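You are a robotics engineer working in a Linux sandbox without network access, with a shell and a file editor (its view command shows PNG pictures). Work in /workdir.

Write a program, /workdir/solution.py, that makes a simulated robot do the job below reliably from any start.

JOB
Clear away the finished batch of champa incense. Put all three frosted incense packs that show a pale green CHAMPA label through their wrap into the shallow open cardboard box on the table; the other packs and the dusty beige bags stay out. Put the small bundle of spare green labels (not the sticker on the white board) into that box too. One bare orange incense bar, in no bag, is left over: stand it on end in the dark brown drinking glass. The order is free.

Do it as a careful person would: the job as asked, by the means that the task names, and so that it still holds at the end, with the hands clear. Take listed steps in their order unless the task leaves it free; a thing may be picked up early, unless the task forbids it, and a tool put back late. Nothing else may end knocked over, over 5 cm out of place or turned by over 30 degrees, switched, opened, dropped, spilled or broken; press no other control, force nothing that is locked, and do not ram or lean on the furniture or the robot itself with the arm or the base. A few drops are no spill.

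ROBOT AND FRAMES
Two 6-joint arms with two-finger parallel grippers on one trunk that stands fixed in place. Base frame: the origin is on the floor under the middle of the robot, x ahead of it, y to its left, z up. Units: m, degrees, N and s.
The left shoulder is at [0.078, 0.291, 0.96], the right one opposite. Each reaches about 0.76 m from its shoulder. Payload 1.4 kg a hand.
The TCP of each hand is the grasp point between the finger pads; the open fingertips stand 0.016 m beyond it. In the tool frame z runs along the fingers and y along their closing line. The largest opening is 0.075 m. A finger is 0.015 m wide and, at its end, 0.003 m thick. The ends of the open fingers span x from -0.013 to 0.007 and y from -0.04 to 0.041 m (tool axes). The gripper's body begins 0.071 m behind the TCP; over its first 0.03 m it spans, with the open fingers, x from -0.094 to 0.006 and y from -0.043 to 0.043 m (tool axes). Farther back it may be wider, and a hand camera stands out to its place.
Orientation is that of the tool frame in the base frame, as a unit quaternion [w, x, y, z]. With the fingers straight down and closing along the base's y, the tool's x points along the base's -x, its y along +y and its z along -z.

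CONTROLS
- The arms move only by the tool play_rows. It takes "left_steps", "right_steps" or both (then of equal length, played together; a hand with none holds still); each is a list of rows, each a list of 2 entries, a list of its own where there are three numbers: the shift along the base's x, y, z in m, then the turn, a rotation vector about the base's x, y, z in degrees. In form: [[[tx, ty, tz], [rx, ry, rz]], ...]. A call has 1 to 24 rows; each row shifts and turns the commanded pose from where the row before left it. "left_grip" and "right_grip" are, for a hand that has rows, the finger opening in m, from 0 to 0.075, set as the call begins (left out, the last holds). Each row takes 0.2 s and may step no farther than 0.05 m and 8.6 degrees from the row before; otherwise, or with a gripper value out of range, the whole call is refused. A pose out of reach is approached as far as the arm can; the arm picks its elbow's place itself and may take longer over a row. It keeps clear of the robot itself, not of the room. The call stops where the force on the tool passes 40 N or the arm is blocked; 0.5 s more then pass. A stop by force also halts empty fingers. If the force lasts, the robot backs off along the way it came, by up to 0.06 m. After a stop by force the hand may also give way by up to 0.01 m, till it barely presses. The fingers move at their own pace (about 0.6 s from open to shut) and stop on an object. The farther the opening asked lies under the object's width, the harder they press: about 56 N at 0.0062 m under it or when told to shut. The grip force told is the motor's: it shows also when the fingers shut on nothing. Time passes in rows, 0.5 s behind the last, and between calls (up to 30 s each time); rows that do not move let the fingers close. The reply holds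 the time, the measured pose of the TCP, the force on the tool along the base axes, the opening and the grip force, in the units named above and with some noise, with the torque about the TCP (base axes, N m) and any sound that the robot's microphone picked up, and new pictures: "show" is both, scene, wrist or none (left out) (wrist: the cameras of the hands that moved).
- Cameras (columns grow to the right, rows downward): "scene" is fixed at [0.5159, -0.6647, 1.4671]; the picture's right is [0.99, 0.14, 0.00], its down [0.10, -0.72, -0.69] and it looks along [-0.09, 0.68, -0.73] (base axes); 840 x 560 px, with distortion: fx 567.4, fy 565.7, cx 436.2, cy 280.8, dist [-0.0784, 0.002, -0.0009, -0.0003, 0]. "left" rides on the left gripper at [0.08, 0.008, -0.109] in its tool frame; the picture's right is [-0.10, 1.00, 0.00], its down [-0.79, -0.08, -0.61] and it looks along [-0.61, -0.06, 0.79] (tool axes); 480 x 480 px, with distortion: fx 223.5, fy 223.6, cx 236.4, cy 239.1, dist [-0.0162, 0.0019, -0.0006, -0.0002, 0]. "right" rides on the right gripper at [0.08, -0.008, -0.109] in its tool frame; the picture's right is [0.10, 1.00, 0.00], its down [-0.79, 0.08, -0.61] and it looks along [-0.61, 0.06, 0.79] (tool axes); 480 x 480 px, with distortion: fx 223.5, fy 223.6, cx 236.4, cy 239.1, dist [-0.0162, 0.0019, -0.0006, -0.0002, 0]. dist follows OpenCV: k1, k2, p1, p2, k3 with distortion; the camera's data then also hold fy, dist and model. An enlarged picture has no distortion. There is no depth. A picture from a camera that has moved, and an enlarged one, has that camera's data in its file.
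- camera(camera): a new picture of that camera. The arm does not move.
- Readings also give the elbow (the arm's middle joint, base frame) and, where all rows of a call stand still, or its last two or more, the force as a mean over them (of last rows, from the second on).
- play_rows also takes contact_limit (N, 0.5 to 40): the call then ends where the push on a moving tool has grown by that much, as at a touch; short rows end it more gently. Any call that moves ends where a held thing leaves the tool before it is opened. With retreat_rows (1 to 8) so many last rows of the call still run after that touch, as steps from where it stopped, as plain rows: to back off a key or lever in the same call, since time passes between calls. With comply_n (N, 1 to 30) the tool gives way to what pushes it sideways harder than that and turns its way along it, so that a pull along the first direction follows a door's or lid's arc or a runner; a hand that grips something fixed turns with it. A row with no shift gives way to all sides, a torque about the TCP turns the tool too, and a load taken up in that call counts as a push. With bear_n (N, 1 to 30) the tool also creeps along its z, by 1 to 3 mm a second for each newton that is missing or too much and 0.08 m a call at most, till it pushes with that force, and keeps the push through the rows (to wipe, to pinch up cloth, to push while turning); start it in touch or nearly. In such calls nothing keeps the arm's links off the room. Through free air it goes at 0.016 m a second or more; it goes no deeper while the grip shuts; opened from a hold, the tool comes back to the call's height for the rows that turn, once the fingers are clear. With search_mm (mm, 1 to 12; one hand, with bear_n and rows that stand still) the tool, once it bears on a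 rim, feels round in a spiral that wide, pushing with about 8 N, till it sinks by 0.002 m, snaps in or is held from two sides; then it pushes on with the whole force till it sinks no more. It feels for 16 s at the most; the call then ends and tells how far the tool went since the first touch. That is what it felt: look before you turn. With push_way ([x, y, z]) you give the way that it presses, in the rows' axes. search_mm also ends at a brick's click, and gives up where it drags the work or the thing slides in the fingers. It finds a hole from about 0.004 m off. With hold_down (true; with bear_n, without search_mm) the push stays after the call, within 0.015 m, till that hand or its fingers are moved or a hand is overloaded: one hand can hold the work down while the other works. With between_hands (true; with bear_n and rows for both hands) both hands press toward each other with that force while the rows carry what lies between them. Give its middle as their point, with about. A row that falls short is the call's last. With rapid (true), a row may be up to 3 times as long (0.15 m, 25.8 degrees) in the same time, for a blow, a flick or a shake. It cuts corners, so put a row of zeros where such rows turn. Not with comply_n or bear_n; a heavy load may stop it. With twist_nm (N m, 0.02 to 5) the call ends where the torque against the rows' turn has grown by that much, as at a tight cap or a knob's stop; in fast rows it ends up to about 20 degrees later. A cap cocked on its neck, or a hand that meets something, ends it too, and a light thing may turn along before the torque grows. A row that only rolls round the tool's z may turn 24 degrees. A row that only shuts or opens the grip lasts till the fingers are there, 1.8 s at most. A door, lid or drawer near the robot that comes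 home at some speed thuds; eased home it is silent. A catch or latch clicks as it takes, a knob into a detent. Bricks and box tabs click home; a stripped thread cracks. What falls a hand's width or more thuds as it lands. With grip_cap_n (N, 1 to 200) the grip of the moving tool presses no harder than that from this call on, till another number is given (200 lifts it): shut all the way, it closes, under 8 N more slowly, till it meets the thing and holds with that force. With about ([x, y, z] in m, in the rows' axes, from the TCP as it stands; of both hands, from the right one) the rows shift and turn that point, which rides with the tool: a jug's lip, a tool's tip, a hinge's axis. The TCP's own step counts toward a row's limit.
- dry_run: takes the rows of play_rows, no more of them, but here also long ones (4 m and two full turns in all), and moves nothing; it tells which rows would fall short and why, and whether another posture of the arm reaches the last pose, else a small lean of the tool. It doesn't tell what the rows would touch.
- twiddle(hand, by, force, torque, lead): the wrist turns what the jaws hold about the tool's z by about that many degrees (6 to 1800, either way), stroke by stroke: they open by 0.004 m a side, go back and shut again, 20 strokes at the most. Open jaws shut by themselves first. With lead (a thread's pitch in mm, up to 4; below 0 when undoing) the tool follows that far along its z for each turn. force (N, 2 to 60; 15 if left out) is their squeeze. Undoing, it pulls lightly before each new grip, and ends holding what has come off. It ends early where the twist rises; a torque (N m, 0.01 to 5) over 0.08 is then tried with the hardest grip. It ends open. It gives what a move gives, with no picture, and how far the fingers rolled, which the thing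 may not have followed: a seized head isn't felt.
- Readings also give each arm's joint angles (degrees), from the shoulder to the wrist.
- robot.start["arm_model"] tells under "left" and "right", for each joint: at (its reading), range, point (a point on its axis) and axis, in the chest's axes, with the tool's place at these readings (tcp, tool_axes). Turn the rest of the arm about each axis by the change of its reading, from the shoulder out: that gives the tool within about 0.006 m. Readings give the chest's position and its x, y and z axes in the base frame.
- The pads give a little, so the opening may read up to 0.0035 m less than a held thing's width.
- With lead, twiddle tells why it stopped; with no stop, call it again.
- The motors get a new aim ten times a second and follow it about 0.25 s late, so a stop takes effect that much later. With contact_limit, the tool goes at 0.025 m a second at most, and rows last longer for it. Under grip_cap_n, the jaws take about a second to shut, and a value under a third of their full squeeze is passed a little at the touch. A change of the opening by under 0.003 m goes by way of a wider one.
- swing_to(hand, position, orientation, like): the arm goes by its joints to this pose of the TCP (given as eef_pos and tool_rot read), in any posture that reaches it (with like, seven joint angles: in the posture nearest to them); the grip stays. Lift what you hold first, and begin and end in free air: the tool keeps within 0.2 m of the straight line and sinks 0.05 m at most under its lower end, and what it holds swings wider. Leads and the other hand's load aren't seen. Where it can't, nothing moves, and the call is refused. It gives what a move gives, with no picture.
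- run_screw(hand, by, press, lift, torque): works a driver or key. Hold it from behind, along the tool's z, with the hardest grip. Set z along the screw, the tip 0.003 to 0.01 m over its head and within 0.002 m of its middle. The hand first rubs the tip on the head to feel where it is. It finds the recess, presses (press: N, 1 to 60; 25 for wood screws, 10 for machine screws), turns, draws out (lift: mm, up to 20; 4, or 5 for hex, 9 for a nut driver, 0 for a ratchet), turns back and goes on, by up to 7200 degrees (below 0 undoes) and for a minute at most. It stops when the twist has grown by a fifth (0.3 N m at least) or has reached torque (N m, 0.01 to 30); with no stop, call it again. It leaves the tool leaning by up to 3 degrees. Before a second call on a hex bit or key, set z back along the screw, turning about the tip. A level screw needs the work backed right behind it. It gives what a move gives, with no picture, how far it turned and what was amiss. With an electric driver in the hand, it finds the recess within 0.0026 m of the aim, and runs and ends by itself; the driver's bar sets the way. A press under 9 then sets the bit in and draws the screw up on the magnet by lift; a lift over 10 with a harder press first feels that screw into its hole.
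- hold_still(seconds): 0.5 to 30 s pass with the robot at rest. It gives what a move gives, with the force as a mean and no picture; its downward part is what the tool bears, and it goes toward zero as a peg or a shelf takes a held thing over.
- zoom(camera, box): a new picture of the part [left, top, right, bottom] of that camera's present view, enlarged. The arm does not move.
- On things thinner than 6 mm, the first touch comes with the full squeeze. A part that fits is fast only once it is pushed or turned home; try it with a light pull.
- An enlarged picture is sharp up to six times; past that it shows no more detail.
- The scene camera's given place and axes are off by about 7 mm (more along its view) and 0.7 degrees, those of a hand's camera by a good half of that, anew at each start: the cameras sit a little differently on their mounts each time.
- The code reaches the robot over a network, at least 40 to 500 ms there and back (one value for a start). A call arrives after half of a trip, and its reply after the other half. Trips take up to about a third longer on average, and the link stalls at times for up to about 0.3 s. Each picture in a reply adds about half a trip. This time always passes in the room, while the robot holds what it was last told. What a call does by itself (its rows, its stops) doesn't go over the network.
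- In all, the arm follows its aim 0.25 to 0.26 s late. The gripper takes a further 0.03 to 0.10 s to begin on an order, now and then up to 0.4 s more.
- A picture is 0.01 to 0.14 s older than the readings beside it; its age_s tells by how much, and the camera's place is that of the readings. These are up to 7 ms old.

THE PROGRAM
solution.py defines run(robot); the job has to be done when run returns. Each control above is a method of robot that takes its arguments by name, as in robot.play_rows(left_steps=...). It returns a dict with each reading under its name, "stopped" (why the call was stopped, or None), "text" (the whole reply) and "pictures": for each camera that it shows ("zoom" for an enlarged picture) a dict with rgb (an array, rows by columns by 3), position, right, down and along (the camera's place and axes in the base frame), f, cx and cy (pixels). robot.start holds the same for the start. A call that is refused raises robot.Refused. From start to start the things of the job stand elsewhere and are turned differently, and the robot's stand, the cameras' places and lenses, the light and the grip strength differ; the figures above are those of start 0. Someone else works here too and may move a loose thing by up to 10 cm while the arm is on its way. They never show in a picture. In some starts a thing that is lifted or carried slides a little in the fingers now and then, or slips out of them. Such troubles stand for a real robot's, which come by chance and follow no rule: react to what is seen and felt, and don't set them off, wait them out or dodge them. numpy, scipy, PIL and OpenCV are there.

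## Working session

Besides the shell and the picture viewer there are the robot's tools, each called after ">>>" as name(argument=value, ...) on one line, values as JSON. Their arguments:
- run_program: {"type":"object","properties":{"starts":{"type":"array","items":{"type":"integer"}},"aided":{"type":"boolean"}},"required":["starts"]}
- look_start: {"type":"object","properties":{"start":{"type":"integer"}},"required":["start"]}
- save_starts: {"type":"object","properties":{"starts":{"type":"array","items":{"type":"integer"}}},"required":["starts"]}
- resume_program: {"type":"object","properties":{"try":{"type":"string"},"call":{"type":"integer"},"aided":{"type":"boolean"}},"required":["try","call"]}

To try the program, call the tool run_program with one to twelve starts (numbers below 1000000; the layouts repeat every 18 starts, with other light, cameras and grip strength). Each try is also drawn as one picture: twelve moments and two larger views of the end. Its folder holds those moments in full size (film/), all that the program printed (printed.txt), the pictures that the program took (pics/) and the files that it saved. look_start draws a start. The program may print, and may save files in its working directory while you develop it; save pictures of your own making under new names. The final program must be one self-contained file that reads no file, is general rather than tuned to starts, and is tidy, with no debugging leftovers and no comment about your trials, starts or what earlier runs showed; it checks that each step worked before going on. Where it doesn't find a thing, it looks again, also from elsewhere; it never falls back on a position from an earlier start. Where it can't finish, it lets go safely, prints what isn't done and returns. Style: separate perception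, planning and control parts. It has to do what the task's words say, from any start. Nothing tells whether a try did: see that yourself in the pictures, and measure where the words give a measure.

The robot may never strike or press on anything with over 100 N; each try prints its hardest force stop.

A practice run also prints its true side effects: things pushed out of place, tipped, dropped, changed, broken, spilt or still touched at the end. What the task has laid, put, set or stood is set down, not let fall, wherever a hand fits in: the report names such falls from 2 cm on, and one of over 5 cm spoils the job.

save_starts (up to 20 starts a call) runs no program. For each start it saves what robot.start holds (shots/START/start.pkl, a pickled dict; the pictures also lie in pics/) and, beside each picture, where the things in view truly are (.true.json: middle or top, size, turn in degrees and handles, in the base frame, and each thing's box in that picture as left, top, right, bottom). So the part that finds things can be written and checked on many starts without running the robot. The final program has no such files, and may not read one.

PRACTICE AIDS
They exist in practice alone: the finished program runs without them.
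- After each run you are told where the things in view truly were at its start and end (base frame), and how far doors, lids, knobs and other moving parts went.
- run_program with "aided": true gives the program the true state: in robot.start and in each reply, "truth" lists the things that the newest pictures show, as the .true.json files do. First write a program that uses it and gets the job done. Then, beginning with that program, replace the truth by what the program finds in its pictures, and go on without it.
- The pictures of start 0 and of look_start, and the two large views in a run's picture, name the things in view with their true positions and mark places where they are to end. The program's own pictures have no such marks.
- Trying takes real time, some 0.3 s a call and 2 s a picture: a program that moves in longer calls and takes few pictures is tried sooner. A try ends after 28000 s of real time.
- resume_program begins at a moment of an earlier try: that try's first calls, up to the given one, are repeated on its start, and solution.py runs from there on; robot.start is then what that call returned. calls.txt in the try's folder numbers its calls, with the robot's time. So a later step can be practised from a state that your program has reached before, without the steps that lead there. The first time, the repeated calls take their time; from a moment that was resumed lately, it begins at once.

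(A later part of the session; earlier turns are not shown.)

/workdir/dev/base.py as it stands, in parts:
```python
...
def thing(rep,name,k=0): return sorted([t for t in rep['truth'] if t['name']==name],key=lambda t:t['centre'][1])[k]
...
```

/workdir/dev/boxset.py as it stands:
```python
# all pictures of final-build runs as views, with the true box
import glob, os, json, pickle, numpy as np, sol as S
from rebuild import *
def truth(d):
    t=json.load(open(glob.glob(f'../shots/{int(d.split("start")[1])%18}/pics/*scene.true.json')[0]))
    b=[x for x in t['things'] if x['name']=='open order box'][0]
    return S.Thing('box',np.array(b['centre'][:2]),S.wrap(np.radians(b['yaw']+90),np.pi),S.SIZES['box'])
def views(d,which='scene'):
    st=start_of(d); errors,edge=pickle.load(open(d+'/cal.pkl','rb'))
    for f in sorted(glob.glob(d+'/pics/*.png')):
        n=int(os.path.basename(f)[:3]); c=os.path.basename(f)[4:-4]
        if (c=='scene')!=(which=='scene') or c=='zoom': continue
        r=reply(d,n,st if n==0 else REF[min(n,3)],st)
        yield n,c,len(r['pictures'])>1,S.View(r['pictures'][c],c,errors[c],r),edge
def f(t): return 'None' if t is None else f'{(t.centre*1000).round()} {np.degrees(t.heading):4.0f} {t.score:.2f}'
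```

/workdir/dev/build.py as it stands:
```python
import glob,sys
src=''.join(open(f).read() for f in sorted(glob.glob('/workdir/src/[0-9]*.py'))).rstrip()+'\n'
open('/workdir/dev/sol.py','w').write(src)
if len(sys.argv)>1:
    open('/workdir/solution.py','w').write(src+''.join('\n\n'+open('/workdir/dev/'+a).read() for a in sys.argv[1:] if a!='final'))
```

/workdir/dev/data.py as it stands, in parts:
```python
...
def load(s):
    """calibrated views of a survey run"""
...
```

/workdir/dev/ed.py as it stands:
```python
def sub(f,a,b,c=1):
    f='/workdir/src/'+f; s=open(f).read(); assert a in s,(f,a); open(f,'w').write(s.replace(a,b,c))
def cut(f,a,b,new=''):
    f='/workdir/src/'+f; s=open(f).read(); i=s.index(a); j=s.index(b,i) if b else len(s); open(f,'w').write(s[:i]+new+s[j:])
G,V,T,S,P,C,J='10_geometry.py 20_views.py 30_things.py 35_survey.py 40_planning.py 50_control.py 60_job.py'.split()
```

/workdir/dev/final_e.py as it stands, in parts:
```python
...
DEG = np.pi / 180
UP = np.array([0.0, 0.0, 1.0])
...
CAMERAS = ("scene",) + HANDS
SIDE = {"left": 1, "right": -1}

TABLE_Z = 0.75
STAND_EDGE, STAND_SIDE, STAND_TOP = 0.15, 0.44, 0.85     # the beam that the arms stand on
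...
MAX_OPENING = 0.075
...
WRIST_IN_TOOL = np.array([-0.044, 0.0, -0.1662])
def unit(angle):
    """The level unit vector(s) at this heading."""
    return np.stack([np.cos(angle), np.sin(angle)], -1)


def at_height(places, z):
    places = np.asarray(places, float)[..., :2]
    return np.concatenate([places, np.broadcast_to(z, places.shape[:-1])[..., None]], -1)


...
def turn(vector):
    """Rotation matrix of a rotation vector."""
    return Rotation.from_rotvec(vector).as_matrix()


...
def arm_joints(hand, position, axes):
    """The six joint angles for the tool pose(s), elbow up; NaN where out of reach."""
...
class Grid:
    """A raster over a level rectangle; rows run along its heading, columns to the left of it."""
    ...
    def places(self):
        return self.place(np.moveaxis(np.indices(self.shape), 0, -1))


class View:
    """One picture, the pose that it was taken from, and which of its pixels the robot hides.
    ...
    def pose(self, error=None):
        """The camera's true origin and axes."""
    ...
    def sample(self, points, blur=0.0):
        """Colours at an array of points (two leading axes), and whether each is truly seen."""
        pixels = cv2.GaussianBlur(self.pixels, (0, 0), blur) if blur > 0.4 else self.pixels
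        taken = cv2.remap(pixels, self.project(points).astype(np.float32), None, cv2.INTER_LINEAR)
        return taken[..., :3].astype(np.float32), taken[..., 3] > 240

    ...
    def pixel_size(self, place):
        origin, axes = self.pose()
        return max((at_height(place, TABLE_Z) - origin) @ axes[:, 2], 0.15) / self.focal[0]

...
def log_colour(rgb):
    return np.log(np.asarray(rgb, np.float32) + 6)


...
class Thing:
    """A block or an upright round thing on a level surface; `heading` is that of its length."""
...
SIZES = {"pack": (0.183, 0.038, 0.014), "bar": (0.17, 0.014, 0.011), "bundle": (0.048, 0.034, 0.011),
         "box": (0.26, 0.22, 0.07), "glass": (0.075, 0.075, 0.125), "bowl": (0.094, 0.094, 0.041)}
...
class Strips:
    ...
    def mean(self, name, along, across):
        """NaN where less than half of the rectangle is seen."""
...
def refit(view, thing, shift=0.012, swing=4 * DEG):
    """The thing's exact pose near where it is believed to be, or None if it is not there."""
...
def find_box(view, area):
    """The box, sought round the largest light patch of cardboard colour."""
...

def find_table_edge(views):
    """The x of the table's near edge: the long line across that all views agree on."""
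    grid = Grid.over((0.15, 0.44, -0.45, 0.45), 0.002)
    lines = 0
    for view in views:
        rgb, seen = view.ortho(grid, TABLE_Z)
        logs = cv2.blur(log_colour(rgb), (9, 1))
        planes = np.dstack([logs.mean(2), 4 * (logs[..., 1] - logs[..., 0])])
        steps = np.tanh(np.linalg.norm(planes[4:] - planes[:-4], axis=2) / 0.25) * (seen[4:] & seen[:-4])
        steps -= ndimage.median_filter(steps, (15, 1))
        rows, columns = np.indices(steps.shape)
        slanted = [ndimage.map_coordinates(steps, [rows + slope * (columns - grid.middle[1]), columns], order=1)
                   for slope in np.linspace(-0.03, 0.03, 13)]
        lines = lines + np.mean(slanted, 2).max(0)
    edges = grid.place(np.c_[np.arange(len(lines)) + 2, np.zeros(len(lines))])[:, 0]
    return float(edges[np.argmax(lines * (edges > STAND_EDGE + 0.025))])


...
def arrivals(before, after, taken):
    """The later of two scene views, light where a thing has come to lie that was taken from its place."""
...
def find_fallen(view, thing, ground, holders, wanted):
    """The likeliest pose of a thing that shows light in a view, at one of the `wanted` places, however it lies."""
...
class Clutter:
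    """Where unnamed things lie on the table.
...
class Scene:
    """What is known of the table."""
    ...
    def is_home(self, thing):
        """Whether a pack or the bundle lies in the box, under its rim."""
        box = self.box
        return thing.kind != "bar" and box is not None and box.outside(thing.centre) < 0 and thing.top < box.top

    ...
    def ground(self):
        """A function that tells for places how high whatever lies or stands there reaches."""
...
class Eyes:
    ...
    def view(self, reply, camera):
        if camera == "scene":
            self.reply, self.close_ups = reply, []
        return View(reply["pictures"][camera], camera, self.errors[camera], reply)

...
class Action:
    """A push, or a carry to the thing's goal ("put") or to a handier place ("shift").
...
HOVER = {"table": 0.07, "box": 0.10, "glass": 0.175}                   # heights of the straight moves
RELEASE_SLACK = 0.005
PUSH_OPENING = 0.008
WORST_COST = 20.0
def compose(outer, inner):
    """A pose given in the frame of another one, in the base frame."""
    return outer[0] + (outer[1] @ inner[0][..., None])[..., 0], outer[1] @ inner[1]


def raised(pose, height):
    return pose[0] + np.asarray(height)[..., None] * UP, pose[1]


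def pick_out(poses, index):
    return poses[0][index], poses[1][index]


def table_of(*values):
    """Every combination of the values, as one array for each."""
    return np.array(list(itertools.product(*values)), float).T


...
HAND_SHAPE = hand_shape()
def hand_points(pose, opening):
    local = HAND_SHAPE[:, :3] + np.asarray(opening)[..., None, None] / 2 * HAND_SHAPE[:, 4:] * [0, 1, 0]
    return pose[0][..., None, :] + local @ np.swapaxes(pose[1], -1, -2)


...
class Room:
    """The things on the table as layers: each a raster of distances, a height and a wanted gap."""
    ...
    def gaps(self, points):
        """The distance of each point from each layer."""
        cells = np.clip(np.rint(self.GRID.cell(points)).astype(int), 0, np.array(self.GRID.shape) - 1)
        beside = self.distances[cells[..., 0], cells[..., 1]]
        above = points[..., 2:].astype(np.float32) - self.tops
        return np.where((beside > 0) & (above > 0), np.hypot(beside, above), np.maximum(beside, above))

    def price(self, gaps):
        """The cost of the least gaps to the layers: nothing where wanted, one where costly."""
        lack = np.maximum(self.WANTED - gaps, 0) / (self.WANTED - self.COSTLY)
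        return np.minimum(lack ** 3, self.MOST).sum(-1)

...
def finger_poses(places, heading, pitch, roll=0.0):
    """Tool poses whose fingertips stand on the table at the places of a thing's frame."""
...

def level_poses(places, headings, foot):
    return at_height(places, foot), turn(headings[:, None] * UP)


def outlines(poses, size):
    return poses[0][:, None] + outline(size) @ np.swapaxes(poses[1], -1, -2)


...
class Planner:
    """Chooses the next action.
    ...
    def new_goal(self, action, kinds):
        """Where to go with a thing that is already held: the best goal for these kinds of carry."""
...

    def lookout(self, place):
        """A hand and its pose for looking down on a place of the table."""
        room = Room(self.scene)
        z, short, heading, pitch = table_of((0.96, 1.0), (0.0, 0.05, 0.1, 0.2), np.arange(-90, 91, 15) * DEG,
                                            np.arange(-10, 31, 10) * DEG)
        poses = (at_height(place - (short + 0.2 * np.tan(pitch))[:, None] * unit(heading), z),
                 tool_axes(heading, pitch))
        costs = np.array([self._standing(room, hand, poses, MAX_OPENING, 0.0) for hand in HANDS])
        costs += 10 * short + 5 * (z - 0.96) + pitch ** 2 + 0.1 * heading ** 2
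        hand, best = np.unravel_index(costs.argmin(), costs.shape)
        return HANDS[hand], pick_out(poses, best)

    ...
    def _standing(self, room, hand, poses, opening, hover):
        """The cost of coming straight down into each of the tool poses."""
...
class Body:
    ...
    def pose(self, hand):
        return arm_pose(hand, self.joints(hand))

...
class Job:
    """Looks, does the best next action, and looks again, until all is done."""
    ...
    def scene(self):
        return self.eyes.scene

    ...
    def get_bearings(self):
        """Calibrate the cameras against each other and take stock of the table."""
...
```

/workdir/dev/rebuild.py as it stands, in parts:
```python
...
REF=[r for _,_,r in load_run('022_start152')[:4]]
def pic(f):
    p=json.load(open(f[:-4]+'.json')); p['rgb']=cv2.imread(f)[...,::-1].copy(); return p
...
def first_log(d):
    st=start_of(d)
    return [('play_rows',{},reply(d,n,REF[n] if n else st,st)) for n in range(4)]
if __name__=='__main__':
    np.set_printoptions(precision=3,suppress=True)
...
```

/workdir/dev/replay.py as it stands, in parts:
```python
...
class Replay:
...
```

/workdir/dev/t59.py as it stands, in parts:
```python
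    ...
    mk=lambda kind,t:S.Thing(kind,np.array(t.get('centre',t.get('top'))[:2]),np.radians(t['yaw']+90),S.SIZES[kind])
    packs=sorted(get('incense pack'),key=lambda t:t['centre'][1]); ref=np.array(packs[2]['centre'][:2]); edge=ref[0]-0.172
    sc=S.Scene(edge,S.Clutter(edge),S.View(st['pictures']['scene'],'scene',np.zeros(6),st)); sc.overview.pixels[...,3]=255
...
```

View /workdir/pics/v.png

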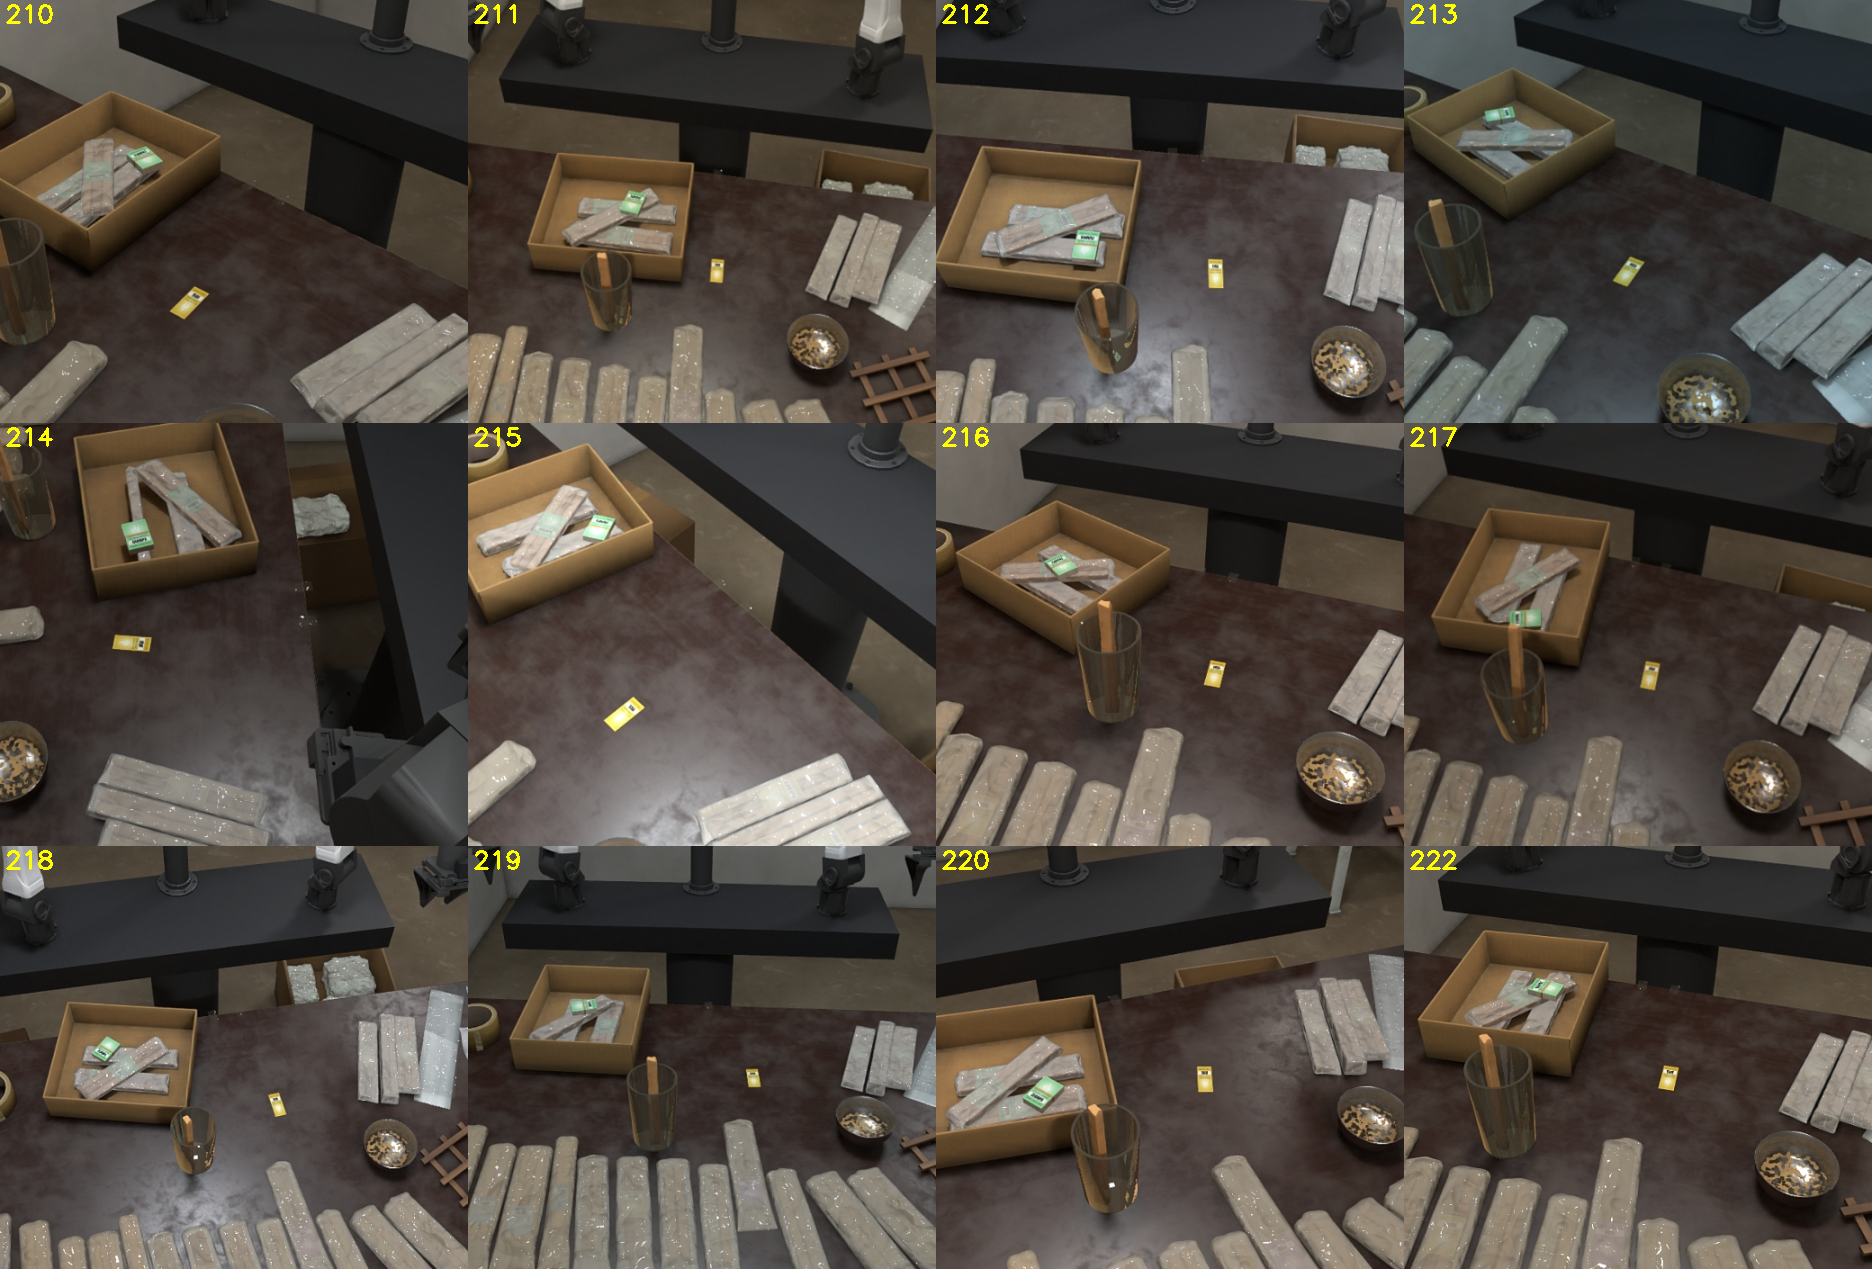

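```bash
cd /workdir/runs/026_start214/pics; python - <<'E'
import cv2, numpy as np
def L(n,h=400):
    a=cv2.imread(n+'.png')
    if 'scene' in n: a=a[:, 140:700]
    a=cv2.resize(a,(h,h)); cv2.putText(a,n,(5,20),0,0.7,(0,255,255),2); return a
N='045_left 052_scene 059_left 072_scene 088_scene 095_right 103_scene 105_left 112_scene 114_right 121_right 126_scene'.split()
cv2.imwrite('/workdir/pics/v.png',np.vstack([np.hstack([L(n) for n in N[k:k+4]]) for k in (0,4,8)]))
E
```

```text
(no output)
```

View /workdir/pics/v.png

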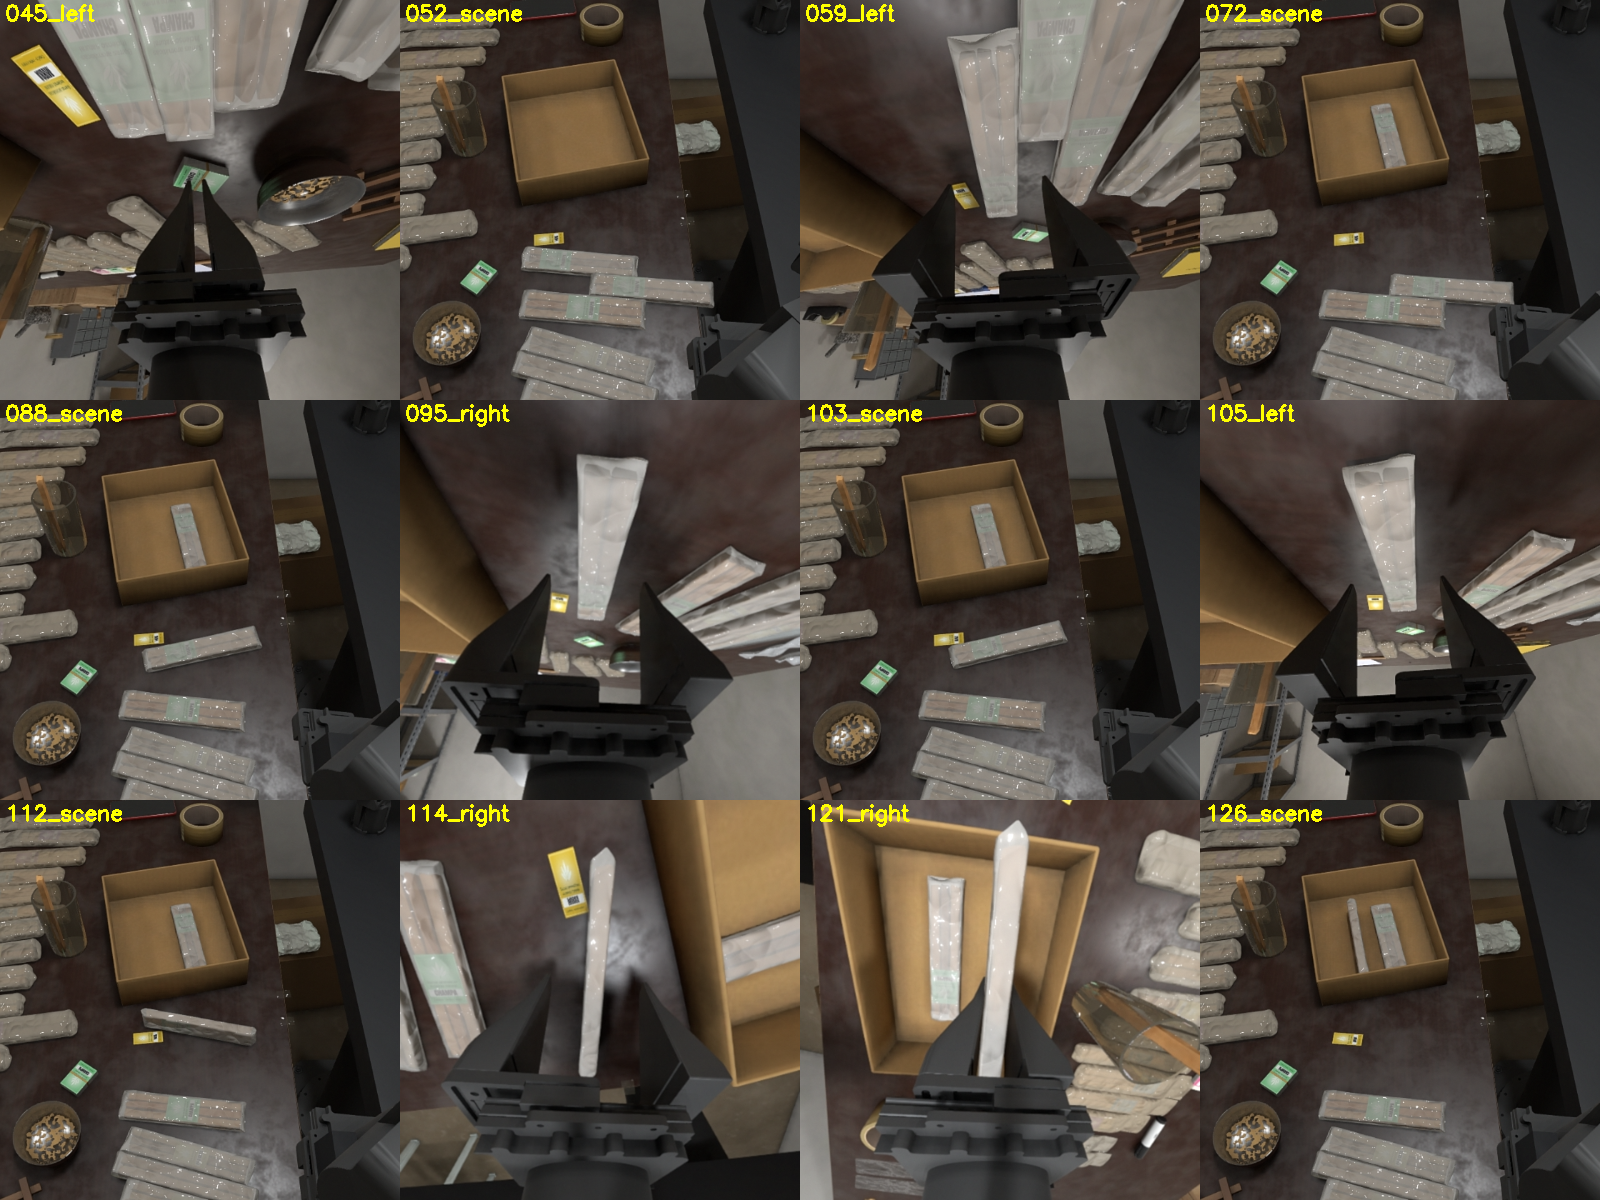

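```bash
cd /workdir/dev; (python rebuild.py 0 '../runs/026_start*' > o0.txt & python rebuild.py 1 '../runs/026_start*' > o1.txt; wait); cat o0.txt o1.txt; grep -h find_bar_foot ../runs/02[012]_start*/trace.txt | head -30; grep -h "^calibrate" ../runs/022_start*/trace.txt | head
```

```text
210 [ 0.445 -0.164]    3 0.54 | scene only [ 0.445 -0.164]    3 0.54 | rough [ 0.445 -0.163]    4 0.40
212 [ 0.44  -0.143]  -90 0.70 | scene only [ 0.44  -0.143]  -90 0.70 | rough [ 0.441 -0.143]  -90 0.55
214 [ 0.444 -0.097]  -79 0.60 | scene only [ 0.444 -0.097]  -79 0.60 | rough [ 0.445 -0.097]  -78 0.44
216 [ 0.397 -0.214]   70 0.58 | scene only [ 0.397 -0.214]   70 0.58 | rough [ 0.397 -0.213]   72 0.39
218 [ 0.356 -0.162]   76 0.70 | scene only [ 0.356 -0.162]   76 0.70 | rough [ 0.356 -0.162]   76 0.47
220 [ 0.358 -0.156]   85 0.64 | scene only [ 0.358 -0.156]   85 0.64 | rough [ 0.358 -0.156]   84 0.46
211 [ 0.415 -0.126]  -86 0.61 | scene only [ 0.415 -0.126]  -86 0.61 | rough [ 0.415 -0.126]  -86 0.43
213 [ 0.399 -0.236]   79 0.47 | scene only [ 0.399 -0.236]   79 0.47 | rough [ 0.4   -0.235]   80 0.36
215 [ 0.394 -0.253]   -8 0.52 | scene only [ 0.394 -0.253]   -8 0.52 | rough [ 0.394 -0.252]   -8 0.37
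217 [ 0.386 -0.163]    7 0.69 | scene only [ 0.386 -0.163]    7 0.69 | rough [ 0.385 -0.163]    8 0.48
219 [ 0.4   -0.209]    0 0.52 | scene only [ 0.4   -0.209]    0 0.52 | rough [ 0.399 -0.207]    0 0.39
222 [ 0.383 -0.185]    4 0.56 | scene only [ 0.383 -0.185]    4 0.56 | rough [ 0.383 -0.185]    4 0.37
find_bar_foot [-1.  3. -4.] s0.82 expected foot [652. -72. 917.] top [ 655.  -69. 1087.]
find_bar_foot [-1.  5. -5.] s0.81 expected foot [653. -74. 906.] top [ 654.  -72. 1076.]
find_bar_foot [ 13. -17.  -9.] s0.85 expected foot [613. -47. 916.] top [ 617.  -45. 1086.]
find_bar_foot [ 13. -20.  -9.] s0.87 expected foot [602. -33. 907.] top [ 605.  -30. 1076.]
find_bar_foot [-2. -0. -0.] s0.79 expected foot [635.  10. 935.] top [ 635.   11. 1105.]
find_bar_foot [-3.  0. -1.] s0.77 expected foot [637.  11. 914.] top [ 637.   11. 1084.]
find_bar_foot [-3.  4.  3.] s0.73 expected foot [542. -65. 934.] top [ 543.  -64. 1104.]
find_bar_foot [-2.  3.  2.] s0.72 expected foot [545. -67. 911.] top [ 546.  -67. 1081.]
calibrate edge 0.291 [[0.4, 1.4, -1.6, 3.2, 1.4, 4.3], [0.5, 3.1, -3.3, 6.7, 2.0, -4.7]]
calibrate edge 0.297 [[1.7, -3.2, 4.6, -5.0, 1.0, -0.9], [-1.4, 2.8, -1.9, 3.5, 0.4, -1.1]]
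calibrate edge 0.203 [[0.1, -0.6, 3.0, -3.7, -0.8, -2.4], [0.1, 0.8, -0.8, 0.9, -0.3, -0.3]]
```

```bash
cd /workdir/dev; python - <<'E'
from ed import *
sub(T,'def find_table_edge','''def label_strength(view, pack):
    """How much greener a label-sized part of a pack's top is than the rest; NaN unless all of it is seen."""
    position, axes = pack.frame
    top = at_height(Grid((0, 0), (pack.size[0] - 0.04, 0.016), 0.002).places(), pack.size[2])
    rgb, seen = view.sample(position + top @ axes.T, 0.001 / view.pixel_size(pack.centre))
    green = (log_colour(rgb[..., 1]) - log_colour(rgb[..., 0])).mean(1)
    return float(np.convolve(green, np.ones(18) / 18, "valid").max() - np.median(green)) if seen.all() else np.nan


def find_table_edge''')
E
python build.py; cat > t66.py <<'E'
from boxset import *
import sys
def zooms(d,n,errors):
    out=[]
    for k in range(n+1,n+9):
        fs=glob.glob(f'{d}/pics/{k:03d}_*.png')
        if fs and 'zoom' not in fs[0]: break
        out+=[S.View(pic(x),'scene',errors['scene'],REF[3]) for x in fs]
    return out
if __name__=='__main__':
  rng=np.random.default_rng(0)
  for d in sorted(glob.glob('../runs/02[456]_start*'))[int(sys.argv[1])::2]:
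    errors,edge=pickle.load(open(d+'/cal.pkl','rb'))
    tr=json.load(open(glob.glob(f'../shots/{int(d.split("start")[1])%18}/pics/*scene.true.json')[0]))['things']
    P=sorted([x for x in tr if x['name']=='incense pack'],key=lambda x:x['centre'][1])
    for n,c,arm,v,edge in views(d):
        if n==3: break
    T=[S.Thing('pack',np.array(x['centre'][:2]),np.radians(x['yaw']+90),S.SIZES['pack']) for x in P]
    r=S.refit(v,T[2],0.018); off=r.centre-T[2].centre if r else 0
    Z=zooms(d,3,errors); out=[]
    for t in T:
        t=S.replace(t,centre=t.centre+off+rng.normal(0,0.003,2))
        z=[S.label_strength(z,t) for z in Z]; z=[a for a in z if a==a]
        out.append(f'{S.label_strength(v,t)*1000:3.0f}/'+(f'{z[0]*1000:3.0f}' if z else '  -'))
    print(d[-3:],' '.join(out),flush=True)
E
python t66.py 0 > o0.txt & python t66.py 1 > o1.txt; wait; cat o0.txt o1.txt; grep -l slipped ../runs/02[456]*/printed.txt
```

```text
183  73/ 73  76/ 77 124/123  16/ 18   3/  2  30/ 31
186  71/ 80  78/ 81 137/148  13/ 20   3/  2  31/ 38
203  74/ 74  68/ 72 128/133  15/ 17   2/  2  30/ 33
198  80/ 80  14/ 31  52/ 24   5/  6   5/  2  23/ 23
200  72/ 73  80/ 81 128/127  17/ 19   3/  2  28/ 29
202  80/ 79  79/ 79 132/136  20/ 21 nan/  - nan/  -
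206  78/ 87  75/ 79 125/137  19/ 22 nan/  - nan/  -
208  75/ 78  81/ 81 133/135  18/ 21   1/  2  31/ 35
221  76/ 79  79/ 78 122/127  18/ 20   5/  4  31/ 32
210  76/ 79  81/ 80 133/133  19/ 19   2/  2 nan/  -
212  77/ 76  73/ 76 122/129  17/ 20   2/  2  30/ 31
214  77/ 81  78/ 83 132/134  17/ 21 nan/  4 nan/  -
216  75/ 74  79/ 80 132/130  17/ 18   3/  1  26/ 28
218  69/ 78  71/ 80 127/138  16/ 20   1/  3  28/ 31
220  80/ 87  78/ 79 132/146  16/ 23   4/  4  29/ 34
184  74/ 81  53/ 61 108/120   7/ 10   5/  5  28/ 41
188  74/ 73  75/ 77 120/121  18/ 19   3/  5  27/ 28
205  73/ 78  78/ 79 130/138  20/ 22   4/  5  32/ 34
199  74/ 78  74/ 80 135/148  15/ 21   3/  4  25/ 32
201  74/ 79  76/ 80 123/135  20/ 24   3/  7  29/ 33
204  79/ 84  77/ 80 125/127  16/ 17   2/  2  31/ 33
207  77/ 79  78/ 78 129/128  18/ 21   4/  5  28/ 31
209  72/ 76  79/ 80 130/132  17/ 19   2/  -  32/  -
223  78/ 81  82/ 83 138/144  22/ 24   4/  6  33/ 37
211  73/ 73  79/ 79 130/131  18/ 19   3/  4  32/ 34
213  75/ 81  80/ 84 139/150  18/ 20   3/  3  28/ 31
215  74/ 75  77/ 78 125/128  18/ 18 nan/  - nan/  -
217  83/ 81  84/ 86 144/146  22/ 23   7/  6  29/ 31
219  71/ 74  75/ 80 127/128  17/ 17   1/  1  26/ 29
222  75/ 77  78/ 81 132/133  19/ 19   1/  -  27/ 31
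../runs/025_start208/printed.txt
../runs/025_start209/printed.txt
../runs/025_start223/printed.txt
../runs/026_start214/printed.txt
```

```bash
cd /workdir/dev; cat > t67.py <<'E'
from boxset import *
import sys
for d in ['../runs/025_start208','../runs/025_start209','../runs/025_start223','../runs/026_start214'][int(sys.argv[1])::2]:
    last=None; lastn=0
    for n,c,arm,v,edge in views(d):
        if not arm and (n==3 or n>36):
            b=S.find_box(v,(edge,0.8,-0.45,0.4))
            if last and b:
                sc=S.Scene(edge,S.Clutter(edge),v,box=b); sc.clutter.taken[:]=False
                t=S.Thing('pack',np.array([0.9,0.9]),0.0,S.SIZES['pack'])
                r=S.find_fallen(S.arrivals(last,v,t),t,sc.ground(),(b,),lambda p:p[...,0]>edge)
                if r and r.score>0.3: print(d[-3:],n,f(r),f'tilt {np.degrees(r.tilt):.0f} home {sc.is_home(r)} label {S.label_strength(v,r)*1000:.0f}')
            last=v
        lastn=n
E
python t67.py 0 > o0.txt & python t67.py 1 > o1.txt; wait; cat o0.txt o1.txt; cat ../runs/026_start214/calls.txt | awk '{printf "%s:%s:%s ", $1,$2,substr($4,1,1)}'; cat ../runs/026_start214/pics/112_scene.json; cat ../runs/025_start223/pics/074_scene.json
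```

```text
208 37 [256. 211.]  174 0.51 tilt 0 home False label 71
208 55 [321. -92.]   11 0.43 tilt 0 home True label 69
208 72 [339. 109.]   51 0.69 tilt 0 home False label 126
208 89 [ 347. -165.]   12 0.53 tilt 0 home True label 130
208 97 [242. 205.]   28 0.73 tilt 0 home False label 73
208 109 [ 304. -166.]   51 0.44 tilt 0 home True label 74
223 39 [281. 164.]  174 0.75 tilt 0 home False label 77
223 60 [ 364. -248.]  109 0.64 tilt 0 home True label 84
223 74 [407. 139.]    4 0.70 tilt 0 home False label 2
223 90 [ 421. -223.]  110 0.55 tilt 0 home True label 3
223 106 [313.  21.]   89 0.90 tilt 0 home False label 139
223 124 [ 381. -246.]   67 0.44 tilt 0 home True label 141
223 149 [ 406. -279.]   65 0.37 tilt 0 home True label 229
209 37 [274. 218.]  174 0.75 tilt 0 home False label 73
209 58 [ 349. -140.]  169 0.46 tilt 0 home True label 72
209 77 [392.  43.]  171 0.72 tilt 0 home False label 124
209 93 [ 349. -201.]  171 0.45 tilt 0 home True label 135
209 103 [275. 248.]  139 0.69 tilt 0 home False label 78
209 118 [378.  63.]  174 0.88 tilt 0 home False label 74
209 132 [366.  57.]  177 0.41 tilt 0 home False label 71
209 146 [ 330. -172.]  129 0.35 tilt 0 home True label 79
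214 72 [413. -90.]  101 0.75 tilt 0 home True label 71
214 88 [393. 138.]   13 0.69 tilt 0 home False label 79
214 103 [343. 120.]   16 0.33 tilt 0 home False label 44
214 112 [402. 100.]  168 0.37 tilt 0 home False label 32
214 126 [ 483. -104.]   98 0.41 tilt 0 home True label 16
214 141 [ 414. -116.]  131 0.49 tilt 0 home True label 139
1:2.1:p 2:4.6:p 3:8.5:p 4:23.9:z 5:24.5:z 6:25.3:z 7:25.8:z 8:27.0:z 9:43.3:p 10:46.4:p 11:48.0:p 12:49.5:p 13:51.9:p 14:53.0:p 15:54.7:p 16:58.6:p 17:61.0:p 18:65.2:p 19:66.4:p 20:67.8:p 21:70.3:p 22:71.5:z 23:83.6:p 24:86.2:p 25:87.8:p 26:90.3:p 27:91.4:p 28:93.0:p 29:97.3:p 30:98.0:z 31:99.5:p 32:100.0:z 33:101.4:p 34:109.4:p 35:110.7:p 36:112.3:p 37:116.7:p 38:117.2:z 39:131.1:p 40:134.2:p 41:135.9:p 42:138.4:p 43:140.0:p 44:142.2:p 45:143.6:p 46:146.8:p 47:149.6:z 48:150.2:z 49:150.8:z 50:151.3:z 51:151.9:z 52:164.5:p 53:168.0:p 54:169.8:p 55:172.8:p 56:174.0:p 57:175.4:p 58:179.1:p 59:181.7:p 60:182.9:p 61:187.9:p 62:189.1:p 63:190.3:p 64:192.1:p 65:196.8:p 66:200.0:z 67:200.6:z 68:201.2:z 69:201.8:z 70:211.7:p 71:214.6:p 72:216.3:p 73:219.1:p 74:220.5:p 75:221.9:p 76:224.3:p 77:227.1:p 78:231.4:p 79:232.6:p 80:234.0:p 81:237.4:p 82:240.2:z 83:240.8:z 84:241.4:z 85:242.0:z 86:242.6:z 87:253.9:p 88:257.3:p 89:259.0:p 90:260.3:p 91:262.7:p 92:263.9:p 93:265.5:p 94:266.5:p 95:267.6:p 96:272.5:p 97:283.1:p 98:286.3:p 99:288.0:p 100:290.5:p 101:292.4:p 102:293.8:p 103:296.6:p 104:298.1:p 105:301.9:p 106:320.8:p 107:324.1:p 108:325.9:p 109:327.2:p 110:329.5:p 111:330.8:p 112:332.4:p 113:337.1:p 114:341.3:p 115:344.1:p 116:349.7:p 117:350.9:p 118:352.5:p 119:356.4:p 120:364.0:p 121:367.5:p 122:369.2:p 123:372.1:p 124:373.8:p 125:375.2:p 126:378.6:p 127:381.7:p 128:383.0:p 129:389.0:p 130:392.6:p 131:394.0:p 132:395.1:p 133:396.7:p 134:401.6:p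 135:413.8:p 136:417.8:p 137:419.3:p 138:420.6:p 139:422.0:p 140:424.4:p 141:425.6:p 142:427.1:p 143:432.1:p 144:435.9:p 145:440.5:p 146:443.1:p 147:446.2:p 148:447.7:p 149:448.9:p 150:450.4:p 151:454.7:p {"position": [0.3898, 0.5548, 1.473], "right": [-0.9999, 0.0161, 0.0], "down": [0.0131, 0.8141, -0.5805], "along": [-0.0094, -0.5804, -0.8143], "f": 725.7, "cx": 436.2, "cy": 280.8, "fy": 723.5, "dist": [-0.0784, 0.002, -0.0009, -0.0003, 0], "model": "radial", "age_s": 0.036}{"position": [0.8916, 0.166, 1.4878], "right": [-0.4019, 0.9157, 0.0], "down": [0.7348, 0.3225, -0.5967], "along": [-0.5464, -0.2398, -0.8025], "f": 685.4, "cx": 436.2, "cy": 280.8, "fy": 683.4, "dist": [-0.0784, 0.002, -0.0009, -0.0003, 0], "model": "radial", "age_s": 0.084}
```

```bash
cd /workdir/dev; cat > e95.py <<'E'
from ed import *
sub(G,'''SIDE = {"left": 1, "right": -1}
''','''SIDE = {"left": 1, "right": -1}
OTHER = {"left": "right", "right": "left"}
''')
sub(P,'''RELEASE_SLACK = 0.005
''','''RUN_UP = 0.08                                                          # length of those of a handover
RELEASE_SLACK = 0.005
''')
sub(P,'''def pick_out(''','''def drawn_back(pose, distance):
    return pose[0] - distance * pose[1][..., 2], pose[1]


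def pick_out(''')
sub(P,'''def level_poses(''','''def second_grasps(action, roll):
    """Ways for the other hand to pinch a held pack, from the side that is this far round it from its top.

    Gives the tool's poses in the frame of the rolled pack and in that of the held one, and their costs.
    In the second the fingers reach further, since neither hand knows quite where the other is.
    """
    offset, heading, pitch = table_of(np.arange(-0.06, 0.061, 0.015), (0, np.pi), np.arange(-20, 46, 5))
    poses = finger_poses(np.outer(offset, (1, 0)), heading, pitch * DEG)
    _, width, height = action.thing.size
    middle = UP * np.abs(unit(roll)) @ (height, width) / 2 if False else UP * (np.abs(unit(roll)) @ (height, width)) / 2
    takes = compose((middle, turn([roll, 0, 0])), raised(poses, -height / 2 - 0.009))
    apart = np.linalg.norm(hand_points(takes, MAX_OPENING)[:, :, None]
                           - hand_points(action.grasp, action.width), axis=-1)
    gap = (apart - HAND_SHAPE[:, 3:4] - HAND_SHAPE[:, 3]).min((1, 2))
    costs = (np.maximum(0.06 - gap, 0) / 0.02) ** 3 + (offset / 0.08) ** 4 + (pitch / 70) ** 2
    keep = costs < costs.min() + 2
    return pick_out(poses, keep), pick_out(takes, keep), costs[keep]


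def level_poses('''.replace('UP * np.abs(unit(roll)) @ (height, width) / 2 if False else ',''))
sub(P,'''    def lookout(self''','''    def handover(self, action, roll):
        """Both tools' poses for passing a held pack on so that it is rolled over, and how it is held then."""
        room, random, taker = Room(self.scene, action.thing), np.random.default_rng(0), OTHER[action.hand]
        grasps, takes, grasp_costs = second_grasps(action, roll)
        frames = (random.uniform((0.28, -0.1, 0.88), (0.55, 0.15, 1.05), (20000, 3)),
                  Rotation.from_quat(random.normal(size=(20000, 4))).as_matrix())

        def reaching(hand, poses):
            wrists = poses[0] + poses[1] @ WRIST_IN_TOOL
            crossing = np.maximum(0.1 - SIDE[hand] * (wrists - poses[0])[..., 1], 0)
            return (np.maximum(*(self._standing(room, hand, drawn_back(poses, back), MAX_OPENING, 0.0)
                                 for back in (0.0, RUN_UP))) + (crossing / 0.04) ** 2 + poses[1][..., 2, 2])

        costs = reaching(action.hand, compose(frames, action.grasp)) + 3 * frames[0][:, 2]
        costs += room.price(room.gaps(outlines(frames, action.thing.size)).min(1) - 0.03)
        keep = np.argsort(costs)[:800]
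        frames = pick_out(frames, keep)
        poses = compose(pick_out(frames, np.s_[:, None]), takes)
        costs = costs[keep, None] + grasp_costs + reaching(taker, poses)
        frame, grasp = np.unravel_index(costs.argmin(), costs.shape)
        taken = replace(action, hand=taker, grasp=pick_out(grasps, grasp), width=action.thing.size[1],
                        cost=costs.min(), hover=0.0)
        return compose(pick_out(frames, frame), action.grasp), pick_out(poses, (frame, grasp)), taken

    def lookout(self''')
E
python e95.py; python build.py; cat > t68.py <<'E'
from boxset import *
import time, sys
np.set_printoptions(precision=0,suppress=True,linewidth=200)
d='../runs/026_start214'
if not os.path.exists('job214.pkl'):
    job=S.Job(Replay(first_log(d))); job.get_bearings(); pickle.dump((job.scene,job.eyes.errors),open('job214.pkl','wb'))
sc,err=pickle.load(open('job214.pkl','rb')); sc.loose=[t for t in sc.loose if t.kind!='bar']
P=S.Planner(sc,err,[]); t=[t for t in sc.loose if t.kind=='pack'][0]
hand=sys.argv[1]
for roll in (180,90,-90):
  for pitch,off in ((-21,0.0),(0,0.024),(21,-0.024),(45,0.012)):
    g=S.pick_out(S.finger_poses(np.array([[off,0]]),np.zeros(1),np.radians([pitch])),0)
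    a=S.Action('put',t,hand,g,0.038 if roll==180 else 0.014,0.07,t.frame,0,0.07)
    t0=time.time(); give,take,b=P.handover(a,np.radians(roll)); t0=time.time()-t0
    n=P.new_goal(b,('shift',))
    print(roll,pitch,f'cost {b.cost:.1f} {t0:.0f}s at',give[0]*1000,'z',give[1][:,2]*100,take[1][:,2]*100,'J',np.degrees(S.arm_joints(hand,*give)),np.degrees(S.arm_joints(b.hand,*take)),'grasp',b.grasp[0]*1000,f'{np.degrees(np.arcsin(-b.grasp[1][2,0])):.0f} then {n and n.cost:.1f}',flush=True)
E
python t68.py left
```

```text
180 -21 cost 3.8 1s at [435. -58. 903.] z [ 41. -89. -21.] [ -9.  68. -73.] J [ 37.  28. 127. -51.  62. -20.] [12. 46. 87. 43. 47. 76.] grasp [-53.  -0.  15.] 40 then 0.0
180 0 cost 4.2 1s at [ 445.   -4. 1031.] z [ 45. -87. -20.] [  4.  92. -39.] J [ 32.   4. 125. -26.  60. -47.] [19. 38. 87. 14. 31. 92.] grasp [-37.  -0.  14.] 45 then 0.8
180 21 cost 4.0 1s at [ 390.  -60. 1035.] z [ 31. -93. -19.] [58. 81. -9.] J [ 31.  15. 122. -33.  50.  95.] [ 12.  17. 135. -54.  48. 102.] grasp [38.  0. 15.] 35 then 0.0
180 45 cost 5.7 1s at [435.  74. 961.] z [  6. -90. -42.] [ 27.  95. -18.] J [  9.  28. 107.  21.  28.  86.] [ 31.  30. 123. -49.  48. -38.] grasp [63. -0. 16.] 5 then 0.0
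90 -21 cost 2.0 1s at [444. -22. 897.] z [ 22. -75. -62.] [ 16.  77. -62.] J [ 25.  33. 101.   7.  54.  57.] [ 20.  20. 117.  10.  48.   4.] grasp [-66.  -0.  16.] 25 then 0.0
90 0 cost 2.0 1s at [416.  66. 892.] z [ 32. -63. -71.] [ -6.  73. -68.] J [ 17.  19. 120.   6.  59.  63.] [ 32.  25. 104.  25.  50.  22.] grasp [-66.  -0.  16.] 25 then 0.0
90 21 cost 2.9 1s at [388.  93. 904.] z [-10. -72. -69.] [ 49.  66. -57.] J [ 17.  27.  96.  48.  44. -29.] [ 29.  21. 116. -10.  70.  75.] grasp [61.  0. 17.] -20 then 0.1
90 45 cost 2.9 1s at [303.  61. 931.] z [  1. -76. -66.] [ -2.  74. -67.] J [ 22.   7. 123.  26.  46.  26.] [ 30.  23. 114.  15.  49.  85.] grasp [60.  0. 17.] -10 then 0.2
-90 -21 cost 2.7 1s at [337. -61. 989.] z [ 34. -71. -62.] [  6.  62. -78.] J [  55.    0.  125.    3.   83. -105.] [21. 22. 86. 53. 56. 29.] grasp [-56.  -0.  16.] 10 then 0.2
-90 0 cost 2.6 1s at [342. -97. 987.] z [ 42. -70. -57.] [  8.  66. -75.] J [ 60.   7. 120.  -3.  91. -98.] [20. 23. 80. 55. 54.  4.] grasp [-56.  -0.  16.] 15 then 0.0
-90 21 cost 3.9 1s at [ 371.  -31. 1021.] z [ 44. -79. -43.] [ 19.  77. -61.] J [ 48.  -4. 129.  -9.  79. -86.] [ 18. -11. 117.  40.  48.  -9.] grasp [68. -0. 14.] 45 then 0.8
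-90 45 cost 3.9 1s at [ 353.  -59. 1019.] z [  7. -94. -34.] [ 13.  73. -67.] J [ 41.   1. 127. -11.  49. -89.] [ 19.  -7. 111.  47.  50. -12.] grasp [67. -0. 15.] 40 then 0.0
```

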